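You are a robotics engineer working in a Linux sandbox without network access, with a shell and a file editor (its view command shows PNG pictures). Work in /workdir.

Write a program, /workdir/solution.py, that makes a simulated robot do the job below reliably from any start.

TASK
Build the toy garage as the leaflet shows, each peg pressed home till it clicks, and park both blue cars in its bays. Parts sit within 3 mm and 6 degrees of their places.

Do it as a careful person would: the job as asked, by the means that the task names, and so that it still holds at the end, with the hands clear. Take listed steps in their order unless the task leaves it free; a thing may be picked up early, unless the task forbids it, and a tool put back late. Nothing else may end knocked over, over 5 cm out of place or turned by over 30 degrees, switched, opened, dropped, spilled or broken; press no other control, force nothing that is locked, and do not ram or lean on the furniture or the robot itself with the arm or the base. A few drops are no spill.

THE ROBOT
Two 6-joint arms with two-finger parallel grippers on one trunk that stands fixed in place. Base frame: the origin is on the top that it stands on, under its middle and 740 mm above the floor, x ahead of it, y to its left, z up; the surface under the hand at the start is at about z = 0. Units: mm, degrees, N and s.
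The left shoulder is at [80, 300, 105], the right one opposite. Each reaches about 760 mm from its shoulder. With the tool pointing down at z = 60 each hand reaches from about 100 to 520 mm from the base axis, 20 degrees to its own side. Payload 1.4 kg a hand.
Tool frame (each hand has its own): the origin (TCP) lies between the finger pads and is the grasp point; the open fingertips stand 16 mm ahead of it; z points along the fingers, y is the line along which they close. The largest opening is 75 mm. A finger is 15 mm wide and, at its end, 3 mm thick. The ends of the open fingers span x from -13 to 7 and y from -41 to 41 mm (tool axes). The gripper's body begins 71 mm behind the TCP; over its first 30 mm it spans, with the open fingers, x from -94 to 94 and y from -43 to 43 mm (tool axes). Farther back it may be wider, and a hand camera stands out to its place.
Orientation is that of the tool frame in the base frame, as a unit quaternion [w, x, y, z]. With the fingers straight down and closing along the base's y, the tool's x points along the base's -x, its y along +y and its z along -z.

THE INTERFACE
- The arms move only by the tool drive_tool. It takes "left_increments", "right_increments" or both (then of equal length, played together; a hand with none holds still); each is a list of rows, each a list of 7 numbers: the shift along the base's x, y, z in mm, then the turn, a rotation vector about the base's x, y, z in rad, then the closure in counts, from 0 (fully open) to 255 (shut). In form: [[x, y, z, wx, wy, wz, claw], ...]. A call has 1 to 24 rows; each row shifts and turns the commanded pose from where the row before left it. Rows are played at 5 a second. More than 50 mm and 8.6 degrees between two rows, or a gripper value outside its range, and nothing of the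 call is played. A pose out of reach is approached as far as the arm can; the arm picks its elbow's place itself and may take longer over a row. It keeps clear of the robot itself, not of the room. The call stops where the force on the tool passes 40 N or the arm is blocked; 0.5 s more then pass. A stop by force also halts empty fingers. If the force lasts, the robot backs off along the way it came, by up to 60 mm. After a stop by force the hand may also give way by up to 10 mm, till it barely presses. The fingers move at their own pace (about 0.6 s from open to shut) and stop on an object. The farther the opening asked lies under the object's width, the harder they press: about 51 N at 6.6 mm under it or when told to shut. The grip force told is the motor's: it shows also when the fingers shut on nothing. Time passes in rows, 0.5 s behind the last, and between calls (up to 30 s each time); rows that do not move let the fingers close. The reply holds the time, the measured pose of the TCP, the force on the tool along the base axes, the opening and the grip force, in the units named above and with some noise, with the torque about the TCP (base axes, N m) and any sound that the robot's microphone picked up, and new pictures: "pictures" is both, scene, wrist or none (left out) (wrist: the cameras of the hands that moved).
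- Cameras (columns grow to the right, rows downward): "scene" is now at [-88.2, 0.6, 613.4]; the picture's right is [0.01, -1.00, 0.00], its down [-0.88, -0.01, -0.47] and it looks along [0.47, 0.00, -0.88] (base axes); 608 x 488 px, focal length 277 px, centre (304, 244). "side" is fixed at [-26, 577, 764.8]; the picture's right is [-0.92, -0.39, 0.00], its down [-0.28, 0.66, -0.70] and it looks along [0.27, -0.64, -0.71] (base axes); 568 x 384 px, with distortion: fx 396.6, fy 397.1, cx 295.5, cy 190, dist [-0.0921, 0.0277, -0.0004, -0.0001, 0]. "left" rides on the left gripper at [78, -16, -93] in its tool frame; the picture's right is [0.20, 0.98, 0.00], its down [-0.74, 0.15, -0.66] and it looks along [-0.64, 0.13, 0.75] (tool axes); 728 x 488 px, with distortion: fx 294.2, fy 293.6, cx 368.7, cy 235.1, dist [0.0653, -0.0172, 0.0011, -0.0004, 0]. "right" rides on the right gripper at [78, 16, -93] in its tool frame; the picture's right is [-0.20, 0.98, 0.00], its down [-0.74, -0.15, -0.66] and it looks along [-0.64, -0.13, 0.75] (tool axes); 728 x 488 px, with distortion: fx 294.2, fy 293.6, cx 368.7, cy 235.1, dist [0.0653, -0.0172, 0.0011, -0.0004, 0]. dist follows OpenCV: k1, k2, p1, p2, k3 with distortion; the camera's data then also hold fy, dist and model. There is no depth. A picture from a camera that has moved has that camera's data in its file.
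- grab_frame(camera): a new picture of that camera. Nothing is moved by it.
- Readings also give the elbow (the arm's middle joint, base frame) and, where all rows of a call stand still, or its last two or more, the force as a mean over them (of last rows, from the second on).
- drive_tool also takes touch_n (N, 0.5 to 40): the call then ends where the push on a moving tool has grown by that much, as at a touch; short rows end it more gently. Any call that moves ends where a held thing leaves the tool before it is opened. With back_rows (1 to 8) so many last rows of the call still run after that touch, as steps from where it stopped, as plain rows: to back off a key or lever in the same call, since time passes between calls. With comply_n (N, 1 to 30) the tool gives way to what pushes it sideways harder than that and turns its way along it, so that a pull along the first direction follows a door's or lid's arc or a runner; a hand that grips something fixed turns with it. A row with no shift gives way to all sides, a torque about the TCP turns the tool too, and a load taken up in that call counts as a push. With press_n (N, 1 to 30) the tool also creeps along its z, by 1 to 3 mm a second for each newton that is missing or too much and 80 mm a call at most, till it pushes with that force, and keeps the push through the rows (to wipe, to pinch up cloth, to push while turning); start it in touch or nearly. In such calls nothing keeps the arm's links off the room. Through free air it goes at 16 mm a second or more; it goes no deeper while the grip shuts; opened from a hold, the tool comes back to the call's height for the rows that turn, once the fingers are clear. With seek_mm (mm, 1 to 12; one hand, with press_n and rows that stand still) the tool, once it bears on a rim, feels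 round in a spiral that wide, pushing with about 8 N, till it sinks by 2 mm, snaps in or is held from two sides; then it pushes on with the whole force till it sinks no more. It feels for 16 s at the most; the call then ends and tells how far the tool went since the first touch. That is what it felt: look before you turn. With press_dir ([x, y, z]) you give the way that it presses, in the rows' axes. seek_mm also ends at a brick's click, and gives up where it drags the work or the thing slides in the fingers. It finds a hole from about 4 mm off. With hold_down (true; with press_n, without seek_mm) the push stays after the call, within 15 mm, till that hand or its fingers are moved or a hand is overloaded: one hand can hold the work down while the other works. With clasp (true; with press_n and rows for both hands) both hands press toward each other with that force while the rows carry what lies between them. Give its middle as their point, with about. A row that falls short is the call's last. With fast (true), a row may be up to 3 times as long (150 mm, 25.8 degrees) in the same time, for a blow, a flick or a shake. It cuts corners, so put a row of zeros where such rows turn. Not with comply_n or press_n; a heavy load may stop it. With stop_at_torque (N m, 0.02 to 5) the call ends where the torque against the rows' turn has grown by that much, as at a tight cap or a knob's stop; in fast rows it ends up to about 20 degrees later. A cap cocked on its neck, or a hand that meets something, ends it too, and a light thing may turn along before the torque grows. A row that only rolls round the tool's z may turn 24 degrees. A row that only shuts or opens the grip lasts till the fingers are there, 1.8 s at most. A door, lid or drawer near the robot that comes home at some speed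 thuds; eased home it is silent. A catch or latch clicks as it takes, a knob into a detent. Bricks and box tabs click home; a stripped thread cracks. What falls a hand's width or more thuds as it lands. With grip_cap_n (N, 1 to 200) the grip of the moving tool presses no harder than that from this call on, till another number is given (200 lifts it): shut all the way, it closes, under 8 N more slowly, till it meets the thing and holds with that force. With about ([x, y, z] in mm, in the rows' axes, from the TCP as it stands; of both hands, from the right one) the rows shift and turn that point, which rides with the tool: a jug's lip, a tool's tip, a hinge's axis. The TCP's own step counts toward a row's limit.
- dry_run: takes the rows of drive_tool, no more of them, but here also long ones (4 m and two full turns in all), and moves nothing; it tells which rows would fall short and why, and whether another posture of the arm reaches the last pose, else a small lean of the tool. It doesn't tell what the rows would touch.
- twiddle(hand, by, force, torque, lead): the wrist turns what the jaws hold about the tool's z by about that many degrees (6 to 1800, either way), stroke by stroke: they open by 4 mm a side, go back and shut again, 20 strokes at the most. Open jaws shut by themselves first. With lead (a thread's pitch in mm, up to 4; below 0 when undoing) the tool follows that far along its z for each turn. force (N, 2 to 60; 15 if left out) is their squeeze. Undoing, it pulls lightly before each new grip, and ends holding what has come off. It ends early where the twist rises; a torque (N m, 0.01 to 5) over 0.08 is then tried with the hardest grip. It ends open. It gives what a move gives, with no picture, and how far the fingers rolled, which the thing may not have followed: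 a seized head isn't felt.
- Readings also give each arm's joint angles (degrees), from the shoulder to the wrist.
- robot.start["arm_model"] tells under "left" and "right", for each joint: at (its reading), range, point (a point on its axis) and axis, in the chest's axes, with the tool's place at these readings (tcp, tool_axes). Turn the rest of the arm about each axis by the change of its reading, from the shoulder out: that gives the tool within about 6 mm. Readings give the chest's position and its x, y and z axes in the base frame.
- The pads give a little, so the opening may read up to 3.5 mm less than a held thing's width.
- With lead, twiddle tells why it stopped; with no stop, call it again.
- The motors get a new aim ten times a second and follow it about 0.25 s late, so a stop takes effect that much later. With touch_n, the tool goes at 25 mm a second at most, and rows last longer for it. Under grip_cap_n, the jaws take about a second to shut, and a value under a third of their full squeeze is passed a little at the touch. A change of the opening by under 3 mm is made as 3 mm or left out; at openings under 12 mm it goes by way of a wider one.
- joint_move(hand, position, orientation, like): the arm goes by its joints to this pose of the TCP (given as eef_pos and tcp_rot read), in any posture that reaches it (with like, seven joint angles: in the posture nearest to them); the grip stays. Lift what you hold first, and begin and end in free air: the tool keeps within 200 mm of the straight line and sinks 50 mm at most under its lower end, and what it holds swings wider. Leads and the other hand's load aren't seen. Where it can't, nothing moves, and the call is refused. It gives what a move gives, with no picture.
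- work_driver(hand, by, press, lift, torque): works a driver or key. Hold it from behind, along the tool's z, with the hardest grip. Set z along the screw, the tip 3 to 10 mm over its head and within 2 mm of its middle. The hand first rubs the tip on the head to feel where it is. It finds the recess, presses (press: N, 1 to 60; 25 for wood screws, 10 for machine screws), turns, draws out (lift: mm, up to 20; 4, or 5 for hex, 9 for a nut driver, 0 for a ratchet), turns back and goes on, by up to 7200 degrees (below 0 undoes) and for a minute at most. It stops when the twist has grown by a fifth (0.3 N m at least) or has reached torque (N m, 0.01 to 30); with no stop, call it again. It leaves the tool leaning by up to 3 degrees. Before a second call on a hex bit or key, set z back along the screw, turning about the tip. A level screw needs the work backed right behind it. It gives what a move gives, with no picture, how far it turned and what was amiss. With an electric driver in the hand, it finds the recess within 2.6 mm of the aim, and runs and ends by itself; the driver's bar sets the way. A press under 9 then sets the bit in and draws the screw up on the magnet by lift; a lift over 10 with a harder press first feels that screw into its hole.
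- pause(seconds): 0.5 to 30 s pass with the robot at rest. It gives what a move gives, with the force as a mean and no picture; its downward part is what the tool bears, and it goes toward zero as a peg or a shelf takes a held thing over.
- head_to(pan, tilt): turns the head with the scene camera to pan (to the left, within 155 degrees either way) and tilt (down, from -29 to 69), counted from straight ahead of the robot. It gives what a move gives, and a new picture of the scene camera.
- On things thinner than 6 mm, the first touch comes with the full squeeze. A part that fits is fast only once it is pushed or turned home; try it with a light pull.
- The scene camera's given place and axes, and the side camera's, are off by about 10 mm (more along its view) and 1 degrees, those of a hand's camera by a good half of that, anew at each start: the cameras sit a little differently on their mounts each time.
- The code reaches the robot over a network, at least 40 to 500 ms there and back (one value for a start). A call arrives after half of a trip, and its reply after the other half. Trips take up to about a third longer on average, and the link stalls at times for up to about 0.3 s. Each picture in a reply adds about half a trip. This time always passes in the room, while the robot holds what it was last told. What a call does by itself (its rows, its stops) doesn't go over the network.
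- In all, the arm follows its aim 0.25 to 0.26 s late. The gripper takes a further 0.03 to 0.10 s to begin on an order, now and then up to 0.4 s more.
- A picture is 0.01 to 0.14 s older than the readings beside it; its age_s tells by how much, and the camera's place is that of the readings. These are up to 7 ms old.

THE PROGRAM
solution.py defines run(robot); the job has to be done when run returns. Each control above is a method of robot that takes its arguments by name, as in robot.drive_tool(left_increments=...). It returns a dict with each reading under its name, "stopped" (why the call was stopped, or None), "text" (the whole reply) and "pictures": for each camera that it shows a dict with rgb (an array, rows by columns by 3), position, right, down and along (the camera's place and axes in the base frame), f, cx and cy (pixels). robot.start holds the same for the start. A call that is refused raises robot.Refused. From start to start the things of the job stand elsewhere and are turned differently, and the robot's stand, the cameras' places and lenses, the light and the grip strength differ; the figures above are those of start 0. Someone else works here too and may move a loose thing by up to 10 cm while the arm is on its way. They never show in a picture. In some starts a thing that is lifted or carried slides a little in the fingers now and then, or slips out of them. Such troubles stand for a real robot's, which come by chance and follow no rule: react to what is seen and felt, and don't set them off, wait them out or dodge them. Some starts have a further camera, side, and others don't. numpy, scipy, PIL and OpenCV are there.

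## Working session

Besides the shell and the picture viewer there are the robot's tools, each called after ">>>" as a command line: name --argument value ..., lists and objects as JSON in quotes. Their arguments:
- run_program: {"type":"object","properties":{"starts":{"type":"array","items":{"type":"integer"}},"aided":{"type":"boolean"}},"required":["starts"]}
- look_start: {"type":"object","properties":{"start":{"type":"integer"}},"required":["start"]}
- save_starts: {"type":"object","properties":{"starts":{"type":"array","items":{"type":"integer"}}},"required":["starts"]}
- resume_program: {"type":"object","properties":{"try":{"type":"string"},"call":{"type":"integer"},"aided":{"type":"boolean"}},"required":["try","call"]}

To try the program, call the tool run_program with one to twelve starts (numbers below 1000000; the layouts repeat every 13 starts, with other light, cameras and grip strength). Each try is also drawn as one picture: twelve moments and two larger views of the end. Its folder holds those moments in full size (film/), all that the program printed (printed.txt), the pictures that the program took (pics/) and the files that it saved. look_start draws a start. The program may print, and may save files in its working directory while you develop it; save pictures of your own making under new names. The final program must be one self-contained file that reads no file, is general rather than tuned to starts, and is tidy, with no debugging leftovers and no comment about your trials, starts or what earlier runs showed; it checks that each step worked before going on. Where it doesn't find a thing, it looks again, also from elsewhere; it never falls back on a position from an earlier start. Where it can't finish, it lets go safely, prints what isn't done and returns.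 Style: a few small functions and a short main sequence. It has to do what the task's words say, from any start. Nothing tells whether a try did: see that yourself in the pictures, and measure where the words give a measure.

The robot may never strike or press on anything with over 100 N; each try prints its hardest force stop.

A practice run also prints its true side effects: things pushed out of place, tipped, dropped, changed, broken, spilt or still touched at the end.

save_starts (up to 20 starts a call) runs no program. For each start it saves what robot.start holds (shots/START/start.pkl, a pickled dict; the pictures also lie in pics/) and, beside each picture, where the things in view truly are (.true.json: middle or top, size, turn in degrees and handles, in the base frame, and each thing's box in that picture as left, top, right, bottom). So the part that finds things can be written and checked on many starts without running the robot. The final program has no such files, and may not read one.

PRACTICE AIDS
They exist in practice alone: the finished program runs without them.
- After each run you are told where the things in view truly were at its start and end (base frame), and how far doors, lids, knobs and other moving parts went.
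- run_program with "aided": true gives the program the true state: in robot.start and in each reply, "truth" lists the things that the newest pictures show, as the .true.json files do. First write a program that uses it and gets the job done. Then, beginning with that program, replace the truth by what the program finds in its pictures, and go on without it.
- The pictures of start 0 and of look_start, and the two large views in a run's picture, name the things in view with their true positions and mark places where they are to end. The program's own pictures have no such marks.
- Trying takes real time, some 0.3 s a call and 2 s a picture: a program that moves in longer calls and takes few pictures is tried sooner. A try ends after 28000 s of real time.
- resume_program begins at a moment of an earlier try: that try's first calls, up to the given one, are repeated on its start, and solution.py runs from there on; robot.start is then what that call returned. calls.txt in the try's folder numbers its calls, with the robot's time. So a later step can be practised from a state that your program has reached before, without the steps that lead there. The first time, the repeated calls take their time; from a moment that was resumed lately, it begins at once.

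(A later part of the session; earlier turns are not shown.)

```bash
cd /workdir; cat src/i_skills.py
```

```text
# ---------------------------------------------------------------- handling parts

HELD = np.array([3, 0.5, 3, 0.7, 4, 0.7])
STILL_HELD = np.array([0.7, 0.4, 0.7, 0.5, 1, 0.5])
SEEN_HELD = np.array([3, 2, 3, 1, 3, 1])
RESTING = np.array([1, 1, 1, 0.7, 0.7, 1.5])
SLIDING = np.array([1.5, 1.5, 0.01, 0.01, 0.01, 1])
PARKED_CAR = np.array([3, 3, 0.5, 0.3, 0.3, 4])


def agreement(found):
    """Above zero if the outlines were mostly found."""
    return sum((share - 0.45) * count for part, (share, count) in found.items() if part.shape not in TRAYS)


def bearings(bench, view, marks, rough=False):
    """Corrects the reckoning of the arm that took the view, and the marks' places, if the view bears that out.

    Returns the share found of each mark's outline, and the number of samples looked for.
    """
    places = {part: part.place for part in in_sight(view, marks)}
    doubts = {part: FIXED if part.carrier else SLIDING if part.shape in (BASE, *TRAYS) else RESTING for part in places}
    found = locate(view, doubts, bench.parts, rough)
    dbg_view(bench, view, found)  #dbg
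    if agreement(found) > 0:
        view.arm.drift = view.tool @ inv(view.arm.pose) @ view.arm.drift
    else:
        for part, place in places.items():
            part.place = place
    view.place(np.zeros(6))
    return found


def check_load(bench, arm, views=(), doubts=STILL_HELD):
    """Finds how the part sits in the hand, from the views or else from a new one of the hand's own camera."""
    load, views, spread = arm.load, views or [bench.look(arm)], HELD
    if any(view.arm is arm for view in views):
        slid = load.place @ arm.grasp
        load.place = twist(np.r_[slid[:3, 3], rotvec(slid)] * [1, 0, 1, 0, 1, 0]) @ inv(arm.grasp)
    else:
        doubts = spread = SEEN_HELD
    fit = arm.gap > 1.5 and track(views, load, doubts, spread, bench.parts)
    dbg_load(bench, arm, views, fit)  #dbg
    if fit < 0.4:
        raise Gone(load)


def opening(bench, arm, tool, gap):
    """How wide to open for a grasp: wider than needed, where there is room for it."""
    q, other = arm.solve(tool @ BACK_OFF, LEAN), arm.mate.lagging
    room = np.array([bench.clearance(arm, q, hand_balls(gap + 6 * k), 0, other=other).min() for k in range(6)])
    return min(75, gap + 6 * max(0, (np.minimum.accumulate(room) > min(room[0], 2.5) - 0.5).sum() - 3))


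def sight(bench, arm, part, marks, rough):
    """Makes sure where the part lies from the hand that is to take it."""
    view = bench.look(arm)
    found = bearings(bench, view, marks, rough)
    if part.carrier:
        if agreement(found) < 0 and found[part][1] > 25:
            track([view], part, SEEN_HELD, SEEN_HELD * [1, 1, 1, 1, 3, 1], bench.parts)
            raise Trouble(f'the {arm.name} hand does not see what it is to take')
    elif track([view], part, LOOSE / 2, LOOSE, bench.parts) < 0.5:
        raise Gone(part)
    for mark, (share, count) in found.items():
        if count > 80 and share < 0.2 and mark.shape in KIT and mark is not part and not bench.mishaps:
            raise Gone(mark.carrier or mark)


def take(bench, arm, part, grip, marks):
    """Brings the open hand round the part, looking twice on the way, and shuts it."""
    grasp, width, arm.leeway = grip
    arm.open(opening(bench, arm, part.pose @ grasp, arm.leeway))
    dbg('  open', arm.gap, arm.leeway)  #dbg
    bench.travel(arm, arm.solve(part.pose @ grasp @ BACK_OFF[3], LEAN), min(part.lowest, 4))
    for rough, ahead, allowed in ((True, BACK_OFF[1], 4), (False, EYE, 2.5)):
        sight(bench, arm, part, marks, rough)
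        if not rough:
            arm.settle(part.pose @ grasp @ BACK_OFF[1], (0, 0, 10), [2.5, 2.5, 4, 4, 4, 4], tries=2)
        arm.line(part.pose @ grasp @ ahead)
        dbg('  line', six(inv(part.pose @ grasp @ ahead) @ arm.pose), arm.force)  #dbg
        if norm(arm.force) > TOUCH and norm((inv(part.pose @ grasp @ ahead) @ arm.pose)[:3, 3]) > allowed + 1.5:
            arm.line(arm.pose @ BACK_OFF[2], must=False)
            raise Trouble(f'the {arm.name} hand has met something')
    arm.settle(part.pose @ grasp, (0, 0, 5), [1.5, 1.5, 1.5, 3, 3, 3])
    dbg('  at grasp', six(inv(part.pose @ grasp) @ arm.pose), arm.force)  #dbg
    arm.relax()
    place = inv(arm.pose) @ part.pose
    arm.shut(width + 8)
    dbg('  gap', arm.gap, width, arm.force)  #dbg
    if not max(1.5, 0.6 * width - 1) < arm.gap < width + 1:
        let_go(arm)
        raise Trouble(f'the {arm.name} hand has missed') if part.carrier else Gone(part)
    arm.load, arm.grasp, part.carrier, part.place = part, grasp, arm, place


def let_go(arm):
    """Opens the hand a little and draws it back."""
    arm.load = None
    arm.open(arm.leeway)
    arm.line(arm.pose @ BACK_OFF[3], must=False)


def fetch(bench, shape, seat):
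    """Picks up whichever loose part of that kind suits the seat best, but first one that lies on the garage."""
    loose = [part for part in bench.parts if part.shape is shape and not part.carrier]
    if not loose:
        raise Trouble(f'no {shape.name} is to be seen')
    part, arm, grip = choose_pick(bench, [part for part in loose if part.lowest > 10] or loose, bench.base.pose @ seat)
    dbg('pick', part.shape.name, part.centre, arm.name, grip[1:], (part.pose @ grip[0])[:3, 2])  #dbg
    bench.park(arm.mate)
    part.source = part.pose
    bench.tried.append((arm, part.pose @ grip[0]))
    marks = [mark for mark in bench.parts if norm(mark.centre - part.centre) < max(130, mark.shape.radius + 30)]
    take(bench, arm, part, grip, marks)
    arm.line(raised(arm.pose, 35), must=False)
    check_load(bench, arm, doubts=HELD / 2)
    return part


def hand_over(bench, part, grip, posture):
    """Passes the part to the other hand, and takes it back if that hand turns out to have caught a finger too."""
    giver, taker = part.carrier, part.carrier.mate
    dbg('hand over', grip[1], posture)  #dbg
    bench.park(taker)
    bench.travel(giver, posture)
    check_load(bench, giver)
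    meeting, place = giver.pose, part.place
    take(bench, taker, part, grip, [part])
    let_go(giver)
    if norm(giver.force) > 2 * TOUCH:
        giver.line(meeting)
        giver.shut(75)
        giver.load, part.carrier, part.place = part, giver, place
        let_go(taker)
        raise Trouble('the hands have caught each other')
    bench.park(giver)
    check_load(bench, taker, doubts=HELD / 2)


def pass_on(bench, part, seat):
    """Passes the part from hand to hand till it is held so that it can be seated. Returns the seat, turned to suit."""
    for hand_overs in (3, 2, 1, 0):
        arm = part.carrier
        direct = seat_costs(bench, arm, part, bench.base.pose @ seat, inv(part.place)[None], np.array([arm.leeway]))[:, 0]
        dbg('  direct', arm.name, direct)  #dbg
        if direct.min() < HAND_OVER_COST + 1 or not hand_overs:
            break
        costs = costs_to_go(bench, part, bench.base.pose @ seat, hand_overs - 1)[int(arm is bench.arms[0])]
        costs += GRASPS[part.shape].meeting(inv(part.place), arm.leeway) * (1 + bench.rng.random(len(costs)) * bench.mishaps)
        cost, grip, posture = choose_hand_over(bench, part, costs)
        dbg('  via', costs.min(), cost)  #dbg
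        if cost >= direct.min():
            break
        hand_over(bench, part, grip, posture)
    if not np.isfinite(direct.min()):
        raise Gone(part, 'cannot be seated as it is held')
    return seat @ part.shape.turns[direct.argmin()]


def set_aside(bench, arm):
    """Lays what the hand holds back where it came from or on a free spot near it, if need be as it hangs."""
    part, count = arm.load, 2000
    hanging = shift(*-part.centre[:2], -part.lowest) @ part.pose
    kinds = bench.rng.integers(len(part.shape.rests) + 1, size=count)
    spots = bench.rng.uniform([130, bench.middle - 420, 4], [430, bench.middle + 420, 4], (count, 3))
    poses = shift(*spots.T) @ turn(Z, bench.rng.uniform(0, 360, count)) @ np.array([hanging, *part.shape.rests])[kinds]
    poses[0], kinds[0] = raised(part.source, 2), 1
    costs = norm(poses[:, :3, 3] - part.source[:3, 3]) / 100 + 20 * (kinds == 0)
    for other in bench.parts:
        if other is not part:
            room = np.minimum(other.shape.solids.distance(apply(inv(other.pose) @ poses, part.shape.points[:90])).min(1),
                              part.shape.solids.distance(apply(inv(poses) @ other.pose, other.shape.points[:40])).min(1))
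            costs += 10 * np.maximum((1.5 if other.shape in TRAYS else 12) - room, 0)
    corners = apply(poses, part.shape.box)
    feet = np.min([norm(corners[..., :2] - a.foot[:2, 3]).min(1) - 100 for a in bench.arms], 0)
    costs += 10 * np.maximum(20 - np.minimum(feet, bench.room.distance(apply(poses, part.shape.points[:90])).min(1)), 0) * (
        np.arange(count) > 0)
    tools = poses @ inv(part.place)
    costs += stop_costs(bench, arm, part, tools, np.full(count, arm.leeway), 2)[0]
    if not np.isfinite(costs.min()):
        raise Trouble(f'there is no room to lay the {part.shape.name} down')
    bench.park(arm.mate)
    bench.travel(arm, arm.solve(raised(tools[costs.argmin()], 35), LEAN))
    for height in range(20, -10, -4):
        if arm.force[Z] < 3:
            arm.line(raised(tools[costs.argmin()], height), must=False)
    arm.relax()
    part.attach(None)
    let_go(arm)


def push(arm, tool, point, forces):
    """Pushes ever harder, straight down, from that pose of the tool. Tells whether something has snapped home.

    Nothing is rehearsed here: a click may come between two calls, and a dry run reports no sound.
    """
    q = arm.solve(tool)
    try:
        for force in forces:
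            if 'snap' not in arm.heard and norm(arm.force) < 31:
                arm.drive([q + arm.sag + strain(arm.frames(q), apply(tool, point), -force * UPRIGHT)], 2, rehearse=False)
                dbg('  press', force, apply(arm.pose, point) - apply(tool, point), arm.force)  #dbg
    except Trouble as stop:
        print(stop)
    arm.drive([q + arm.sag], rehearse=False)
    return 'snap' in arm.heard


PEG_HEIGHT = {PUMP: 9, PILLAR: 10, DECK: 12, RAMP: 9, SIGN: 9, LAMP: 9, RAIL: 8, CAR: 2}
STAND_OFF = 3


class Seating:
    """Bringing a held part into its seat. bias: by how much the seat is taken to be off where it is seen."""

    def __init__(self, bench, part, seat):
        self.bench, self.part, self.seat, self.arm, self.bias = bench, part, seat, part.carrier, np.zeros(3)
        self.contact, self.lookers, self.presses = PEG_HEIGHT[part.shape], [self.arm], 0
        self.marks = [p for p in bench.parts if bench.base in (p, p.carrier) and (p.place[Z, 3] > 80) == (seat[Z, 3] > 85)]

    @property
    def home(self):
        """The tool's pose when the part is seated."""
        return shift(*self.bias) @ self.bench.base.pose @ self.seat @ inv(self.part.place)

    @property
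    def point(self):
        """The socket, in the tool's frame."""
        return apply(self.part.place, self.part.shape.socket)

    @property
    def socket(self):
        return apply(self.arm.pose, self.point)

    @property
    def off(self):
        """How far the socket is from its place."""
        return self.socket - apply(self.home, self.point)

    def look(self, rough=False):
        views = [self.bench.look(arm) for arm in self.lookers]
        views = [view for view in views if agreement(bearings(self.bench, view, self.marks, rough)) > 5]
        if not views:
            raise Gone(self.bench.base)
        check_load(self.bench, self.arm, views[-1:])
        if len(views) > 1:
            self.cross_check(*views)
        dbg('  off', self.off, rotvec(self.arm.pose @ inv(self.home)))  #dbg

    def cross_check(self, watching, own):
        """Puts the socket where the two views agree, each counting little along its own line of sight."""
        seen, others = Part(self.part.shape, self.part.pose), [part for part in self.bench.parts if part is not self.part]
        fit = track([watching], seen, ASTRAY, ASTRAY, others)
        if fit > 0.55:
            sights = unit(np.array([view.pose[:3, 3] for view in (watching, own)]) - self.socket)
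            theirs, mine = np.eye(3) - 0.95 * sights[:, None] * sights[..., None]
            miss = apply(seen.pose, self.part.shape.socket) - self.socket
            self.arm.drift = shift(*np.linalg.solve(theirs + mine, theirs @ miss)) @ self.arm.drift
            dbg('      cross', round(fit, 2), miss, np.linalg.solve(theirs + mine, theirs @ miss))  #dbg
        dbg_load(self.bench, self.arm, [watching], fit)  #dbg

    def call_watcher(self):
        """Has the other hand look on from another side; for the deck, which hides its seat, that hand alone looks."""
        bench, watcher, socket = self.bench, self.arm.mate, self.socket
        postures, costs = bench.outlooks(watcher, socket, 30, self.arm.lagging)
        if len(postures):
            watcher.open(75)
            lens, cameras = bench.look(watcher), watcher.frames(postures)[-1] @ watcher.camera
            around = bench.rng.permutation(np.concatenate([apply(mark.pose, mark.shape.points) for mark in self.marks]))
            around = around[norm(around - socket) < self.part.shape.radius + 70]
            points = np.r_[apply(self.part.pose, self.part.shape.points[:50]), around[:50]]
            framed = lens.free[lens.index(apply(inv(cameras), points))] > 160
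            own = unit(apply(self.arm.pose, self.arm.camera[:3, 3]) - socket)
            costs += 3 * (unit(cameras[:, :3, 3] - socket) @ own) ** 2 + abs(postures - watcher.lagging).sum(1) / 400
            costs -= bench.clearance(watcher, postures, bench.laden(watcher), -50, other=self.arm.lagging) / 8
            costs -= 12 * framed.mean(1)
            best = min(np.argsort(costs)[:120], key=lambda k: costs[k] - 12 * (
                framed[k] & bench.unhidden(self.arm, points, cameras[k, :3, 3])).mean())
            dbg('  watcher', len(postures), cameras[best, :3, 3] - socket, framed[best].mean(), bench.unhidden(self.arm, points, cameras[best, :3, 3]).mean())  #dbg
            bench.travel(watcher, postures[best], 30)
            self.lookers = [watcher] if self.part.shape is DECK else [watcher, self.arm]

    def approach(self):
        """Comes to stand just over the seat; the ramp comes from the side, to keep off the deck."""
        aside = shift(*self.bench.base.pose[:3, X] * 16 * (self.part.shape is RAMP))
        self.bench.travel(self.arm, self.arm.solve(aside @ raised(self.home, self.contact + 28), LEAN))
        if self.part.shape is DECK or self.bench.mishaps:
            self.call_watcher()
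        self.look(rough=True)
        self.arm.line(raised(self.home, self.contact + STAND_OFF + 2.5))

    def lift(self):
        """Takes the part off whatever it touches."""
        self.arm.line(raised(self.arm.pose, max(self.contact + STAND_OFF + 2 - self.off[Z], 4)))

    def aim(self):
        """Lines the socket up on the arc that the shoulder alone will take it. Returns its rise per degree."""
        if self.off[Z] < self.contact + 1 or self.arm.force[Z] > TOUCH:
            self.lift()
        arc = jacobian(self.arm.frames(self.arm.lagging), self.socket)[1]
        slant, lean = arc[:2] / arc[Z], min(2, 55 / self.part.shape.radius)
        goal = shift(*slant * (STAND_OFF + self.contact * (self.part.shape is CAR)), self.contact + STAND_OFF) @ self.home
        self.arm.settle(goal, self.point, [0.45, 0.45, 1.5, 1.3 * lean, 1.3 * lean, 0.8 * lean], slant, 4)
        dbg('  aimed', self.bias, self.off, rotvec(self.arm.pose @ inv(self.home)))  #dbg
        return arc[Z]

    def lower(self, height):
        """Aims, then brings the socket down toward that height by the shoulder."""
        arm, rise = self.arm, self.aim()
        strokes = np.linspace(0, (height - self.off[Z]) / rise, 5)[:, None]
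        arm.drive(arm.q + arm.sag + SHOULDER * (arm.friction(arm.q) + strokes), 2)
        dbg('  pecked', self.off, arm.force)  #dbg

    def jiggle(self):
        """Rubs the part round on what it has landed on, and looks where that has left it."""
        arm = self.arm
        circle = turn(Z, np.arange(0, 720, 45))[:, :3, X] * min(2.2, 1 + 0.3 * arm.force[Z])
        arm.drive([*[arm.aim + strain(arm.frames(arm.q), self.socket, force) for force in circle], arm.aim])
        dbg('  jiggled', self.off, arm.force)  #dbg
        if self.off[Z] > self.contact - 4:
            self.look()

    def press(self):
        """Pushes the part down its peg. Tells whether it is home: the deck, which has no catch, when it is low enough."""
        self.bias = self.bias + (self.off - np.clip(self.off, -0.7, 0.7)) * [1, 1, 0]
        self.arm.line(self.home)
        dbg('  down', self.off, self.arm.force)  #dbg
        if self.part.shape is DECK:
            push(self.arm, self.home, self.point, (6, 12))
            self.look()
            return (self.off + self.bias)[Z] < 4 and norm(rotvec(self.arm.pose @ inv(self.home))) < 2.5
        self.presses += 1
        return push(self.arm, self.home, self.point, (10, 17, 22, 27, 31, 35, 39)) or self.holds()

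    def holds(self):
        """Tries a light pull. A part that the garage follows is fast, although no click was heard."""
        pressed = self.arm.lagging
        self.arm.line(raised(self.arm.pose, 8))
        self.look()
        fast = self.off[Z] < 5
        if fast:
            self.arm.follow([pressed], 12)
        return fast

    def search(self, tries):
        """Tries where the peg most likely is, by what is seen and by where the part has landed so far."""
        sight = unit(apply(self.lookers[-1].pose, self.lookers[-1].camera[:3, 3]) - self.socket)
        pegs = self.bench.rng.normal(size=(2000, 4)) @ np.r_[0.6 * np.eye(3), [1.7 / len(self.lookers) * sight]]
        near, odds = abs(pegs[:, None, :2] - pegs[:300, :2]).max(2) < 0.9, np.ones(len(pegs))
        for k in range(tries):
            self.bias = np.average(pegs, 0, odds * near[:, (odds @ near).argmax()]) * (k > 0)
            self.look()
            self.lower(self.contact - 6)
            misses = [self.off + self.bias - pegs]
            if self.off[Z] > self.contact - 4:
                self.jiggle()
                misses.append(self.off + self.bias - pegs)
            if self.off[Z] < self.contact - 3 and self.press():
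                return True
            odds *= np.where(abs(np.array(misses)[..., :2]).max(2).min(0) < 1, 0.25, 1)
            odds *= np.exp(-(misses[-1][:, Z] - self.contact) ** 2 / 2) + 0.05
            self.lift()
            if self.presses > 1:
                raise Gone(self.part, 'goes down without a click')
        return False

    def press_home(self):
        self.approach()
        if self.lookers == [self.arm]:
            if self.search(2):
                return
            self.arm.line(raised(self.arm.pose, 6))
            self.call_watcher()
            self.look(rough=True)
        if not self.search(6):
            raise Gone(self.part, 'does not go home')

    def set_down(self):
        self.approach()
        self.look()
        self.lower(-2)
        self.arm.relax()


def check_car(bench, view, car, seat, allowed):
    """Counts the car as parked if it is seen to stand within so many millimetres of its bay's middle."""
    bearings(bench, view, [part for part in bench.parts if part.carrier is bench.base and part.shape is not CAR
                           and part.place[Z, 3] > 80], True)
    car.carrier, car.place = bench.base, seat
    fit = track([view], car, PARKED_CAR, PARKED_CAR, bench.parts)
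    off = inv(seat) @ car.place
    dbg('  parked', fit, six(off))  #dbg
    if fit < 0.5 or norm(off[:2, 3]) > allowed or norm(rotvec(off)) > 4.5:
        car.attach(None)
        raise Gone(car) if fit < 0.5 else Trouble('a car stands askew')
    car.place = seat


def mount(bench, shape, seat):
    """Brings one part of that kind into the seat."""
    part = next((arm.load for arm in bench.arms if arm.load), None) or fetch(bench, shape, seat)
    seat = pass_on(bench, part, seat)
    arm, seating = part.carrier, Seating(bench, part, seat)
    dbg('seat', arm.name, seating.home[:3, 2], six(inv(part.place)))  #dbg
    arm.heard = ''
    try:
        seating.set_down() if shape is CAR else seating.press_home()
    except Trouble:
        if 'snap' not in arm.heard:
            raise
    if shape is CAR:
        part.attach(None)
        let_go(arm)
        check_car(bench, bench.look(arm), part, seat, 1.8)
    else:
        part.carrier, part.place = bench.base, seat
        let_go(arm)


def refind_base(bench):
    """Looks for the base again, with all that is built on it."""
    base, views = bench.base, []
    top = max([90] + [part.centre[Z] + part.shape.size[Z] / 2 for part in bench.parts if part.carrier is base])
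    for target in apply(base.pose, [(90, 0, 14), (0, 50, 14), (0, -50, 14), (-60, 0, 14)]):
        views += look_anywhere(bench, target, views, top)
    cue = next((part for part in bench.parts if part.shape is DECK and part.carrier is base), base)
    local = inv(base.pose) @ cue.pose
    found = candidates(views, cue.shape, cue.centre - 220, cue.centre + 220, local[Z, 3])
    if not found or found[0][0] < 0.4:
        raise Trouble('the base is not to be seen')
    place = max(found[0][1].place @ turn(Z, [0, 180]), key=lambda pose: pose[:3, X] @ cue.pose[:3, X]) @ inv(local)
    base.place = raised(place, -place[Z, 3])
    adjust(views, {cue: FIXED, base: FLAT}, bench.parts, (12, 8, 5, 3, 2), slack=ASTRAY / 2)


def get_clear(bench, arm):
    """Draws a hand back that is close to something."""
    if bench.clearance(arm, arm.lagging[None], bench.laden(arm), other=arm.mate.lagging)[0] < 12:
        arm.line(raised(arm.pose, 25) if arm.load else arm.pose @ BACK_OFF[2], must=False)


def recover(bench, trouble):
    """Gets the hands free and the picture of the table right again."""
    gone = getattr(trouble, 'part', None)
    tangled = 'stopped' in str(trouble) and bench.mishaps > 1 and norm((bench.arms[0].pose - bench.arms[1].pose)[:3, 3]) < 60
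    for arm in bench.arms:
        if arm.load:
            arm.drive(still=3)
            if arm.gap < 1.5 or tangled:
                gone, arm.load = arm.load, None
                gone.attach(None)
        if not arm.load and arm.claw == 255:
            arm.open(arm.leeway)
    for arm in sorted(bench.arms, key=lambda arm: bool(arm.load)):
        get_clear(bench, arm)
        if arm.load and (arm.load is gone or bench.mishaps % 3 == 0):
            set_aside(bench, arm)
    if gone is bench.base:
        refind_base(bench)
    elif gone in bench.parts:
        bench.parts.remove(gone)
    if missing(bench):
        search(bench, [], (gone or bench.base).centre * [1, 1, 0])
    for arm in bench.arms:
        if arm.mate.load:
            bench.park(arm)
```

View /workdir/runs/050_start164/film/11_1743s.png

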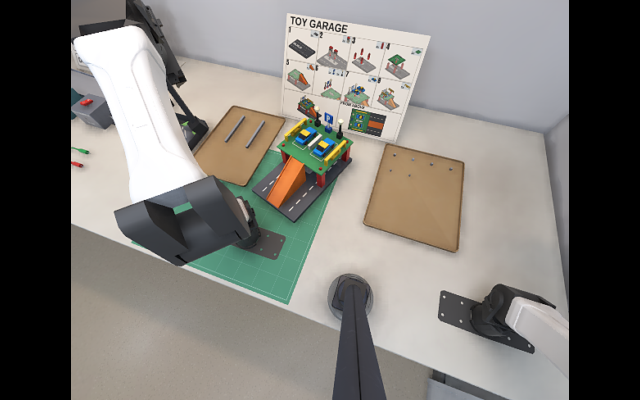

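```bash
cd /workdir; ls runs/050_start170/film; cat dev/una.py; cat runs/050_start171/printed.txt; ls runs/050_start164/pics | grep png | sort -n | tr '\n' ' '
```

```text
00_0s.png
01_49s.png
02_97s.png
03_185s.png
04_295s.png
05_459s.png
06_640s.png
07_833s.png
08_1028s.png
09_1269s.png
10_1576s.png
11_1863s.png
# rebuilds the survey of an unaided run from its pictures
from drv import *
import json
REF=pickle.load(open('/workdir/runs/043_start136/log.pkl','rb'))
def cam(p):
    M=shift(*p['position']); R=np.c_[p['right'],p['down'],p['along']]; U,_,V=np.linalg.svd(R); M[:3,:3]=U@V; return M
def mounts():
    b=Bench(Fake(REF[0][2])); out={}
    for n,a,r in REF[1:]:
        for arm in b.arms:
            if n=='drive_tool' and arm.name in r['pictures']:
                arm.take(r); out.setdefault(arm.name,[]).append(inv(chain(arm.foot,arm.q)[-1])@cam(r['pictures'][arm.name]))
    return {k:v[0]@twist(np.mean([six(inv(v[0])@m) for m in v],0)) for k,v in out.items()}
MOUNT=mounts()
def pictures(d):
    fs=sorted((f for f in glob.glob(f'/workdir/runs/{d}/pics/*.png') if not os.path.basename(f).startswith('000_')),key=lambda f:int(os.path.basename(f).split('_')[0]))
    for f in fs:
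        p=json.load(open(f[:-4]+'.json')); p['rgb']=np.ascontiguousarray(cv2.imread(f)[:,:,::-1]); n,c=os.path.basename(f)[:-4].split('_'); yield int(n),c,p
def wrist_view(bench,n,c,p):
    arm=bench.arms[c=='right']; o=arm.mate; arm.q=arm.lagging=unchain(arm.foot,cam(p)@inv(MOUNT[c])); o.lagging=o.parked; arm.gap=o.gap=75
    v=bench.view(arm,p); v.n=n; return v
def begin(d,last):
    pics=pictures(d); bench=Bench(Fake(REF[0][2])); far=[]; rest=[]
    for n,c,p in pics:
        if c in('scene','side'): far.append(View(p))
        else: rest.append((n,c,p)); break
    core.distant_views=lambda r:far
    bench.base=find_base(bench); bench.parts,bench.middle=[bench.base],bench.base.centre[1]; bench.fence(440)
    for n,c,p in pics:
        rest.append((n,c,p))
        if n>=last: break
    return bench,[wrist_view(bench,*r) for r in rest],pics
a ramp is not where it was
a base is not where it was
the base is not to be seen
The garage is built and both cars are parked.
000_left.png 000_right.png 000_scene.png 000_side.png 001_scene.png 010_left.png 017_left.png 022_left.png 027_left.png 035_left.png 040_left.png 047_left.png 052_left.png 056_left.png 064_right.png 071_right.png 078_right.png 083_right.png 087_right.png 092_right.png 097_right.png 104_right.png 111_right.png 116_right.png 136_right.png 141_right.png 147_left.png 152_left.png 173_left.png 178_left.png 182_left.png 210_right.png 215_right.png 234_right.png 238_right.png 245_left.png 249_left.png 268_left.png 275_left.png 279_left.png 304_left.png 308_left.png 327_left.png 334_left.png 338_left.png 361_left.png 365_left.png 386_left.png 392_left.png 396_left.png 416_left.png 421_left.png 439_left.png 454_left.png 460_left.png 467_left.png 471_left.png 485_left.png 489_left.png 496_right.png 500_right.png 525_right.png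 529_right.png 535_left.png 539_left.png 562_left.png 568_right.png 572_right.png 574_left.png 578_right.png 580_left.png 607_left.png 612_left.png 626_left.png 630_left.png 636_right.png 640_right.png 661_right.png 665_right.png 673_left.png 677_left.png 698_left.png 702_left.png 706_left.png 733_left.png 737_left.png 755_left.png 762_right.png 766_right.png 770_right.png 781_right.png 793_left.png 798_left.png 812_left.png 818_left.png 824_right.png 828_right.png 857_right.png 861_right.png 869_left.png 873_left.png 894_left.png 900_left.png 904_left.png 916_left.png 931_left.png 936_left.png 952_left.png 956_left.png 960_left.png 987_left.png 991_left.png 1007_left.png 1011_left.png 1015_left.png 1044_left.png 1048_left.png 1066_left.png 1070_left.png 1074_left.png 1101_left.png 1105_left.png 1127_left.png 1133_left.png 1137_left.png 1153_left.png 1161_left.png 1166_left.png 1182_left.png 1186_left.png 1192_right.png 1196_right.png 1216_right.png 1220_right.png 1226_left.png 1231_left.png 1249_left.png 1253_left.png 1257_left.png 1275_left.png 1284_right.png 1288_right.png 1302_right.png 1308_right.png 1314_left.png 1318_left.png 1347_left.png 1351_left.png 1355_left.png 1382_right.png 1386_right.png 1402_right.png 1406_right.png 1412_left.png 1417_left.png 1441_left.png 1445_left.png 1449_left.png 1469_left.png 1473_left.png 
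```

```bash
cd /workdir; python - <<'E'
import cv2,numpy as np
def mont(d,names,out,cols=3):
    ims=[]
    for n in names:
        im=cv2.imread(f'runs/{d}/pics/{n}.png'); im=cv2.resize(im,(600,402)); cv2.putText(im,n,(5,20),0,0.7,(0,0,255),2); ims.append(im)
    while len(ims)%cols: ims.append(np.zeros_like(ims[0]))
    cv2.imwrite(out,np.vstack([np.hstack(ims[i:i+cols]) for i in range(0,len(ims),cols)]))
mont('050_start164',['334_left','392_left','460_left','574_left','578_right','612_left'],'tmp/m164.png')
E
ls runs/050_start170/pics | grep png | sort -n | tr '\n' ' ' | cut -c1-1700
```

```text
000_left.png 000_right.png 000_scene.png 000_side.png 001_scene.png 010_left.png 017_left.png 022_left.png 027_left.png 034_left.png 039_left.png 047_left.png 052_left.png 056_left.png 062_left.png 070_right.png 077_right.png 085_right.png 090_right.png 094_right.png 099_right.png 106_right.png 111_right.png 118_right.png 123_right.png 145_right.png 152_right.png 161_right.png 165_right.png 180_right.png 185_right.png 191_left.png 196_left.png 215_left.png 224_right.png 230_right.png 232_left.png 237_right.png 239_left.png 269_right.png 273_right.png 288_right.png 292_right.png 299_left.png 303_left.png 322_left.png 328_left.png 332_left.png 354_left.png 359_left.png 379_left.png 384_left.png 388_left.png 410_left.png 414_left.png 435_left.png 441_left.png 445_left.png 474_left.png 479_left.png 499_left.png 503_left.png 512_right.png 516_right.png 536_right.png 541_right.png 547_left.png 551_left.png 574_left.png 578_left.png 582_left.png 609_right.png 613_right.png 627_right.png 631_right.png 640_left.png 644_left.png 662_left.png 668_left.png 675_right.png 679_right.png 701_right.png 705_right.png 714_left.png 718_left.png 736_left.png 742_left.png 746_left.png 773_left.png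 777_left.png 793_left.png 800_right.png 804_right.png 808_right.png 821_right.png 835_left.png 840_left.png 858_left.png 864_left.png 868_left.png 889_left.png 893_left.png 907_left.png 911_left.png 917_right.png 921_right.png 942_right.png 946_right.png 952_left.png 956_left.png 978_left.png 982_left.png 987_left.png 1012_left.png 1016_left.png 1026_right.png 1033_right.png 1045_left.png 1049_left.png 1063_left.png 1069_right.png 1073_right.png 1075_left.png 1079_right.png 1081_left.png 1107_left.pn
```

View /workdir/tmp/m164.png

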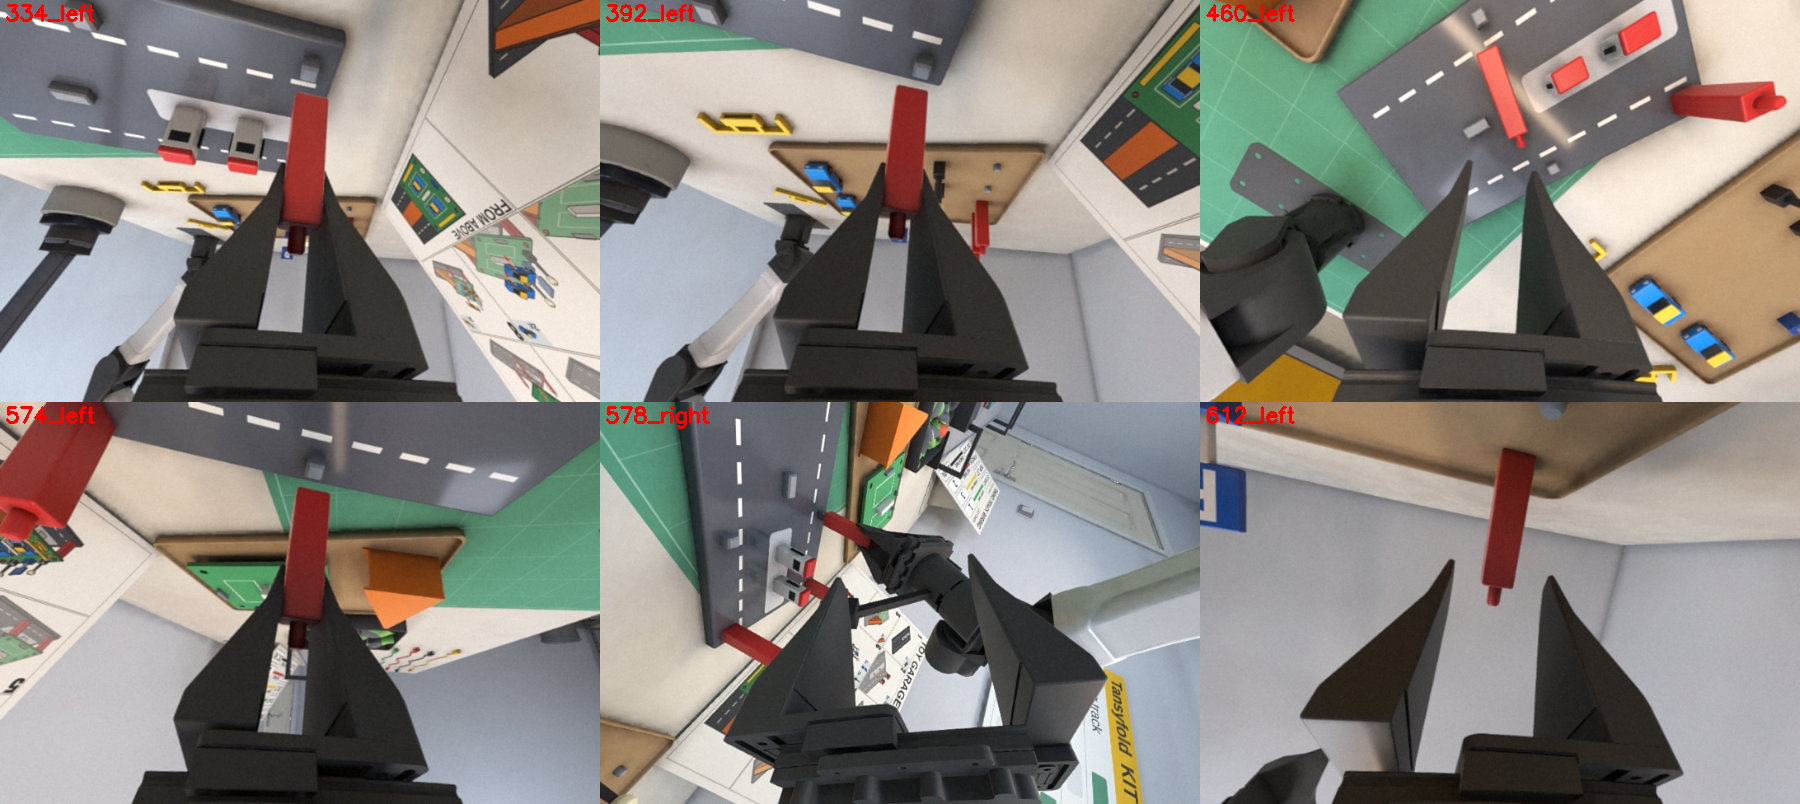

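```bash
cd /workdir; cat > dev/mont.py <<'E'
import cv2,numpy as np,sys
def mont(d,names,out,cols=3):
    ims=[]
    for n in names:
        im=cv2.imread(f'/workdir/runs/{d}/pics/{n}.png'); im=cv2.resize(im,(600,402)); cv2.putText(im,n,(5,20),0,0.7,(0,0,255),2); ims.append(im)
    while len(ims)%cols: ims.append(np.zeros_like(ims[0]))
    cv2.imwrite(out,np.vstack([np.hstack(ims[i:i+cols]) for i in range(0,len(ims),cols)]))
if __name__=='__main__': mont(sys.argv[1],sys.argv[3:],sys.argv[2])
E
python dev/mont.py 050_start170 tmp/m170.png 746_left 800_right 804_right 808_right 821_right 864_left; grep -n -i "snap\|click" runs/050_start170/calls.txt | head -20; head -5 runs/050_start170/calls.txt
```

```text
1 0.1 s grab_frame
2 0.8 s dry_run
3 3.9 s drive_tool
4 4.1 s dry_run
5 9.6 s drive_tool
```

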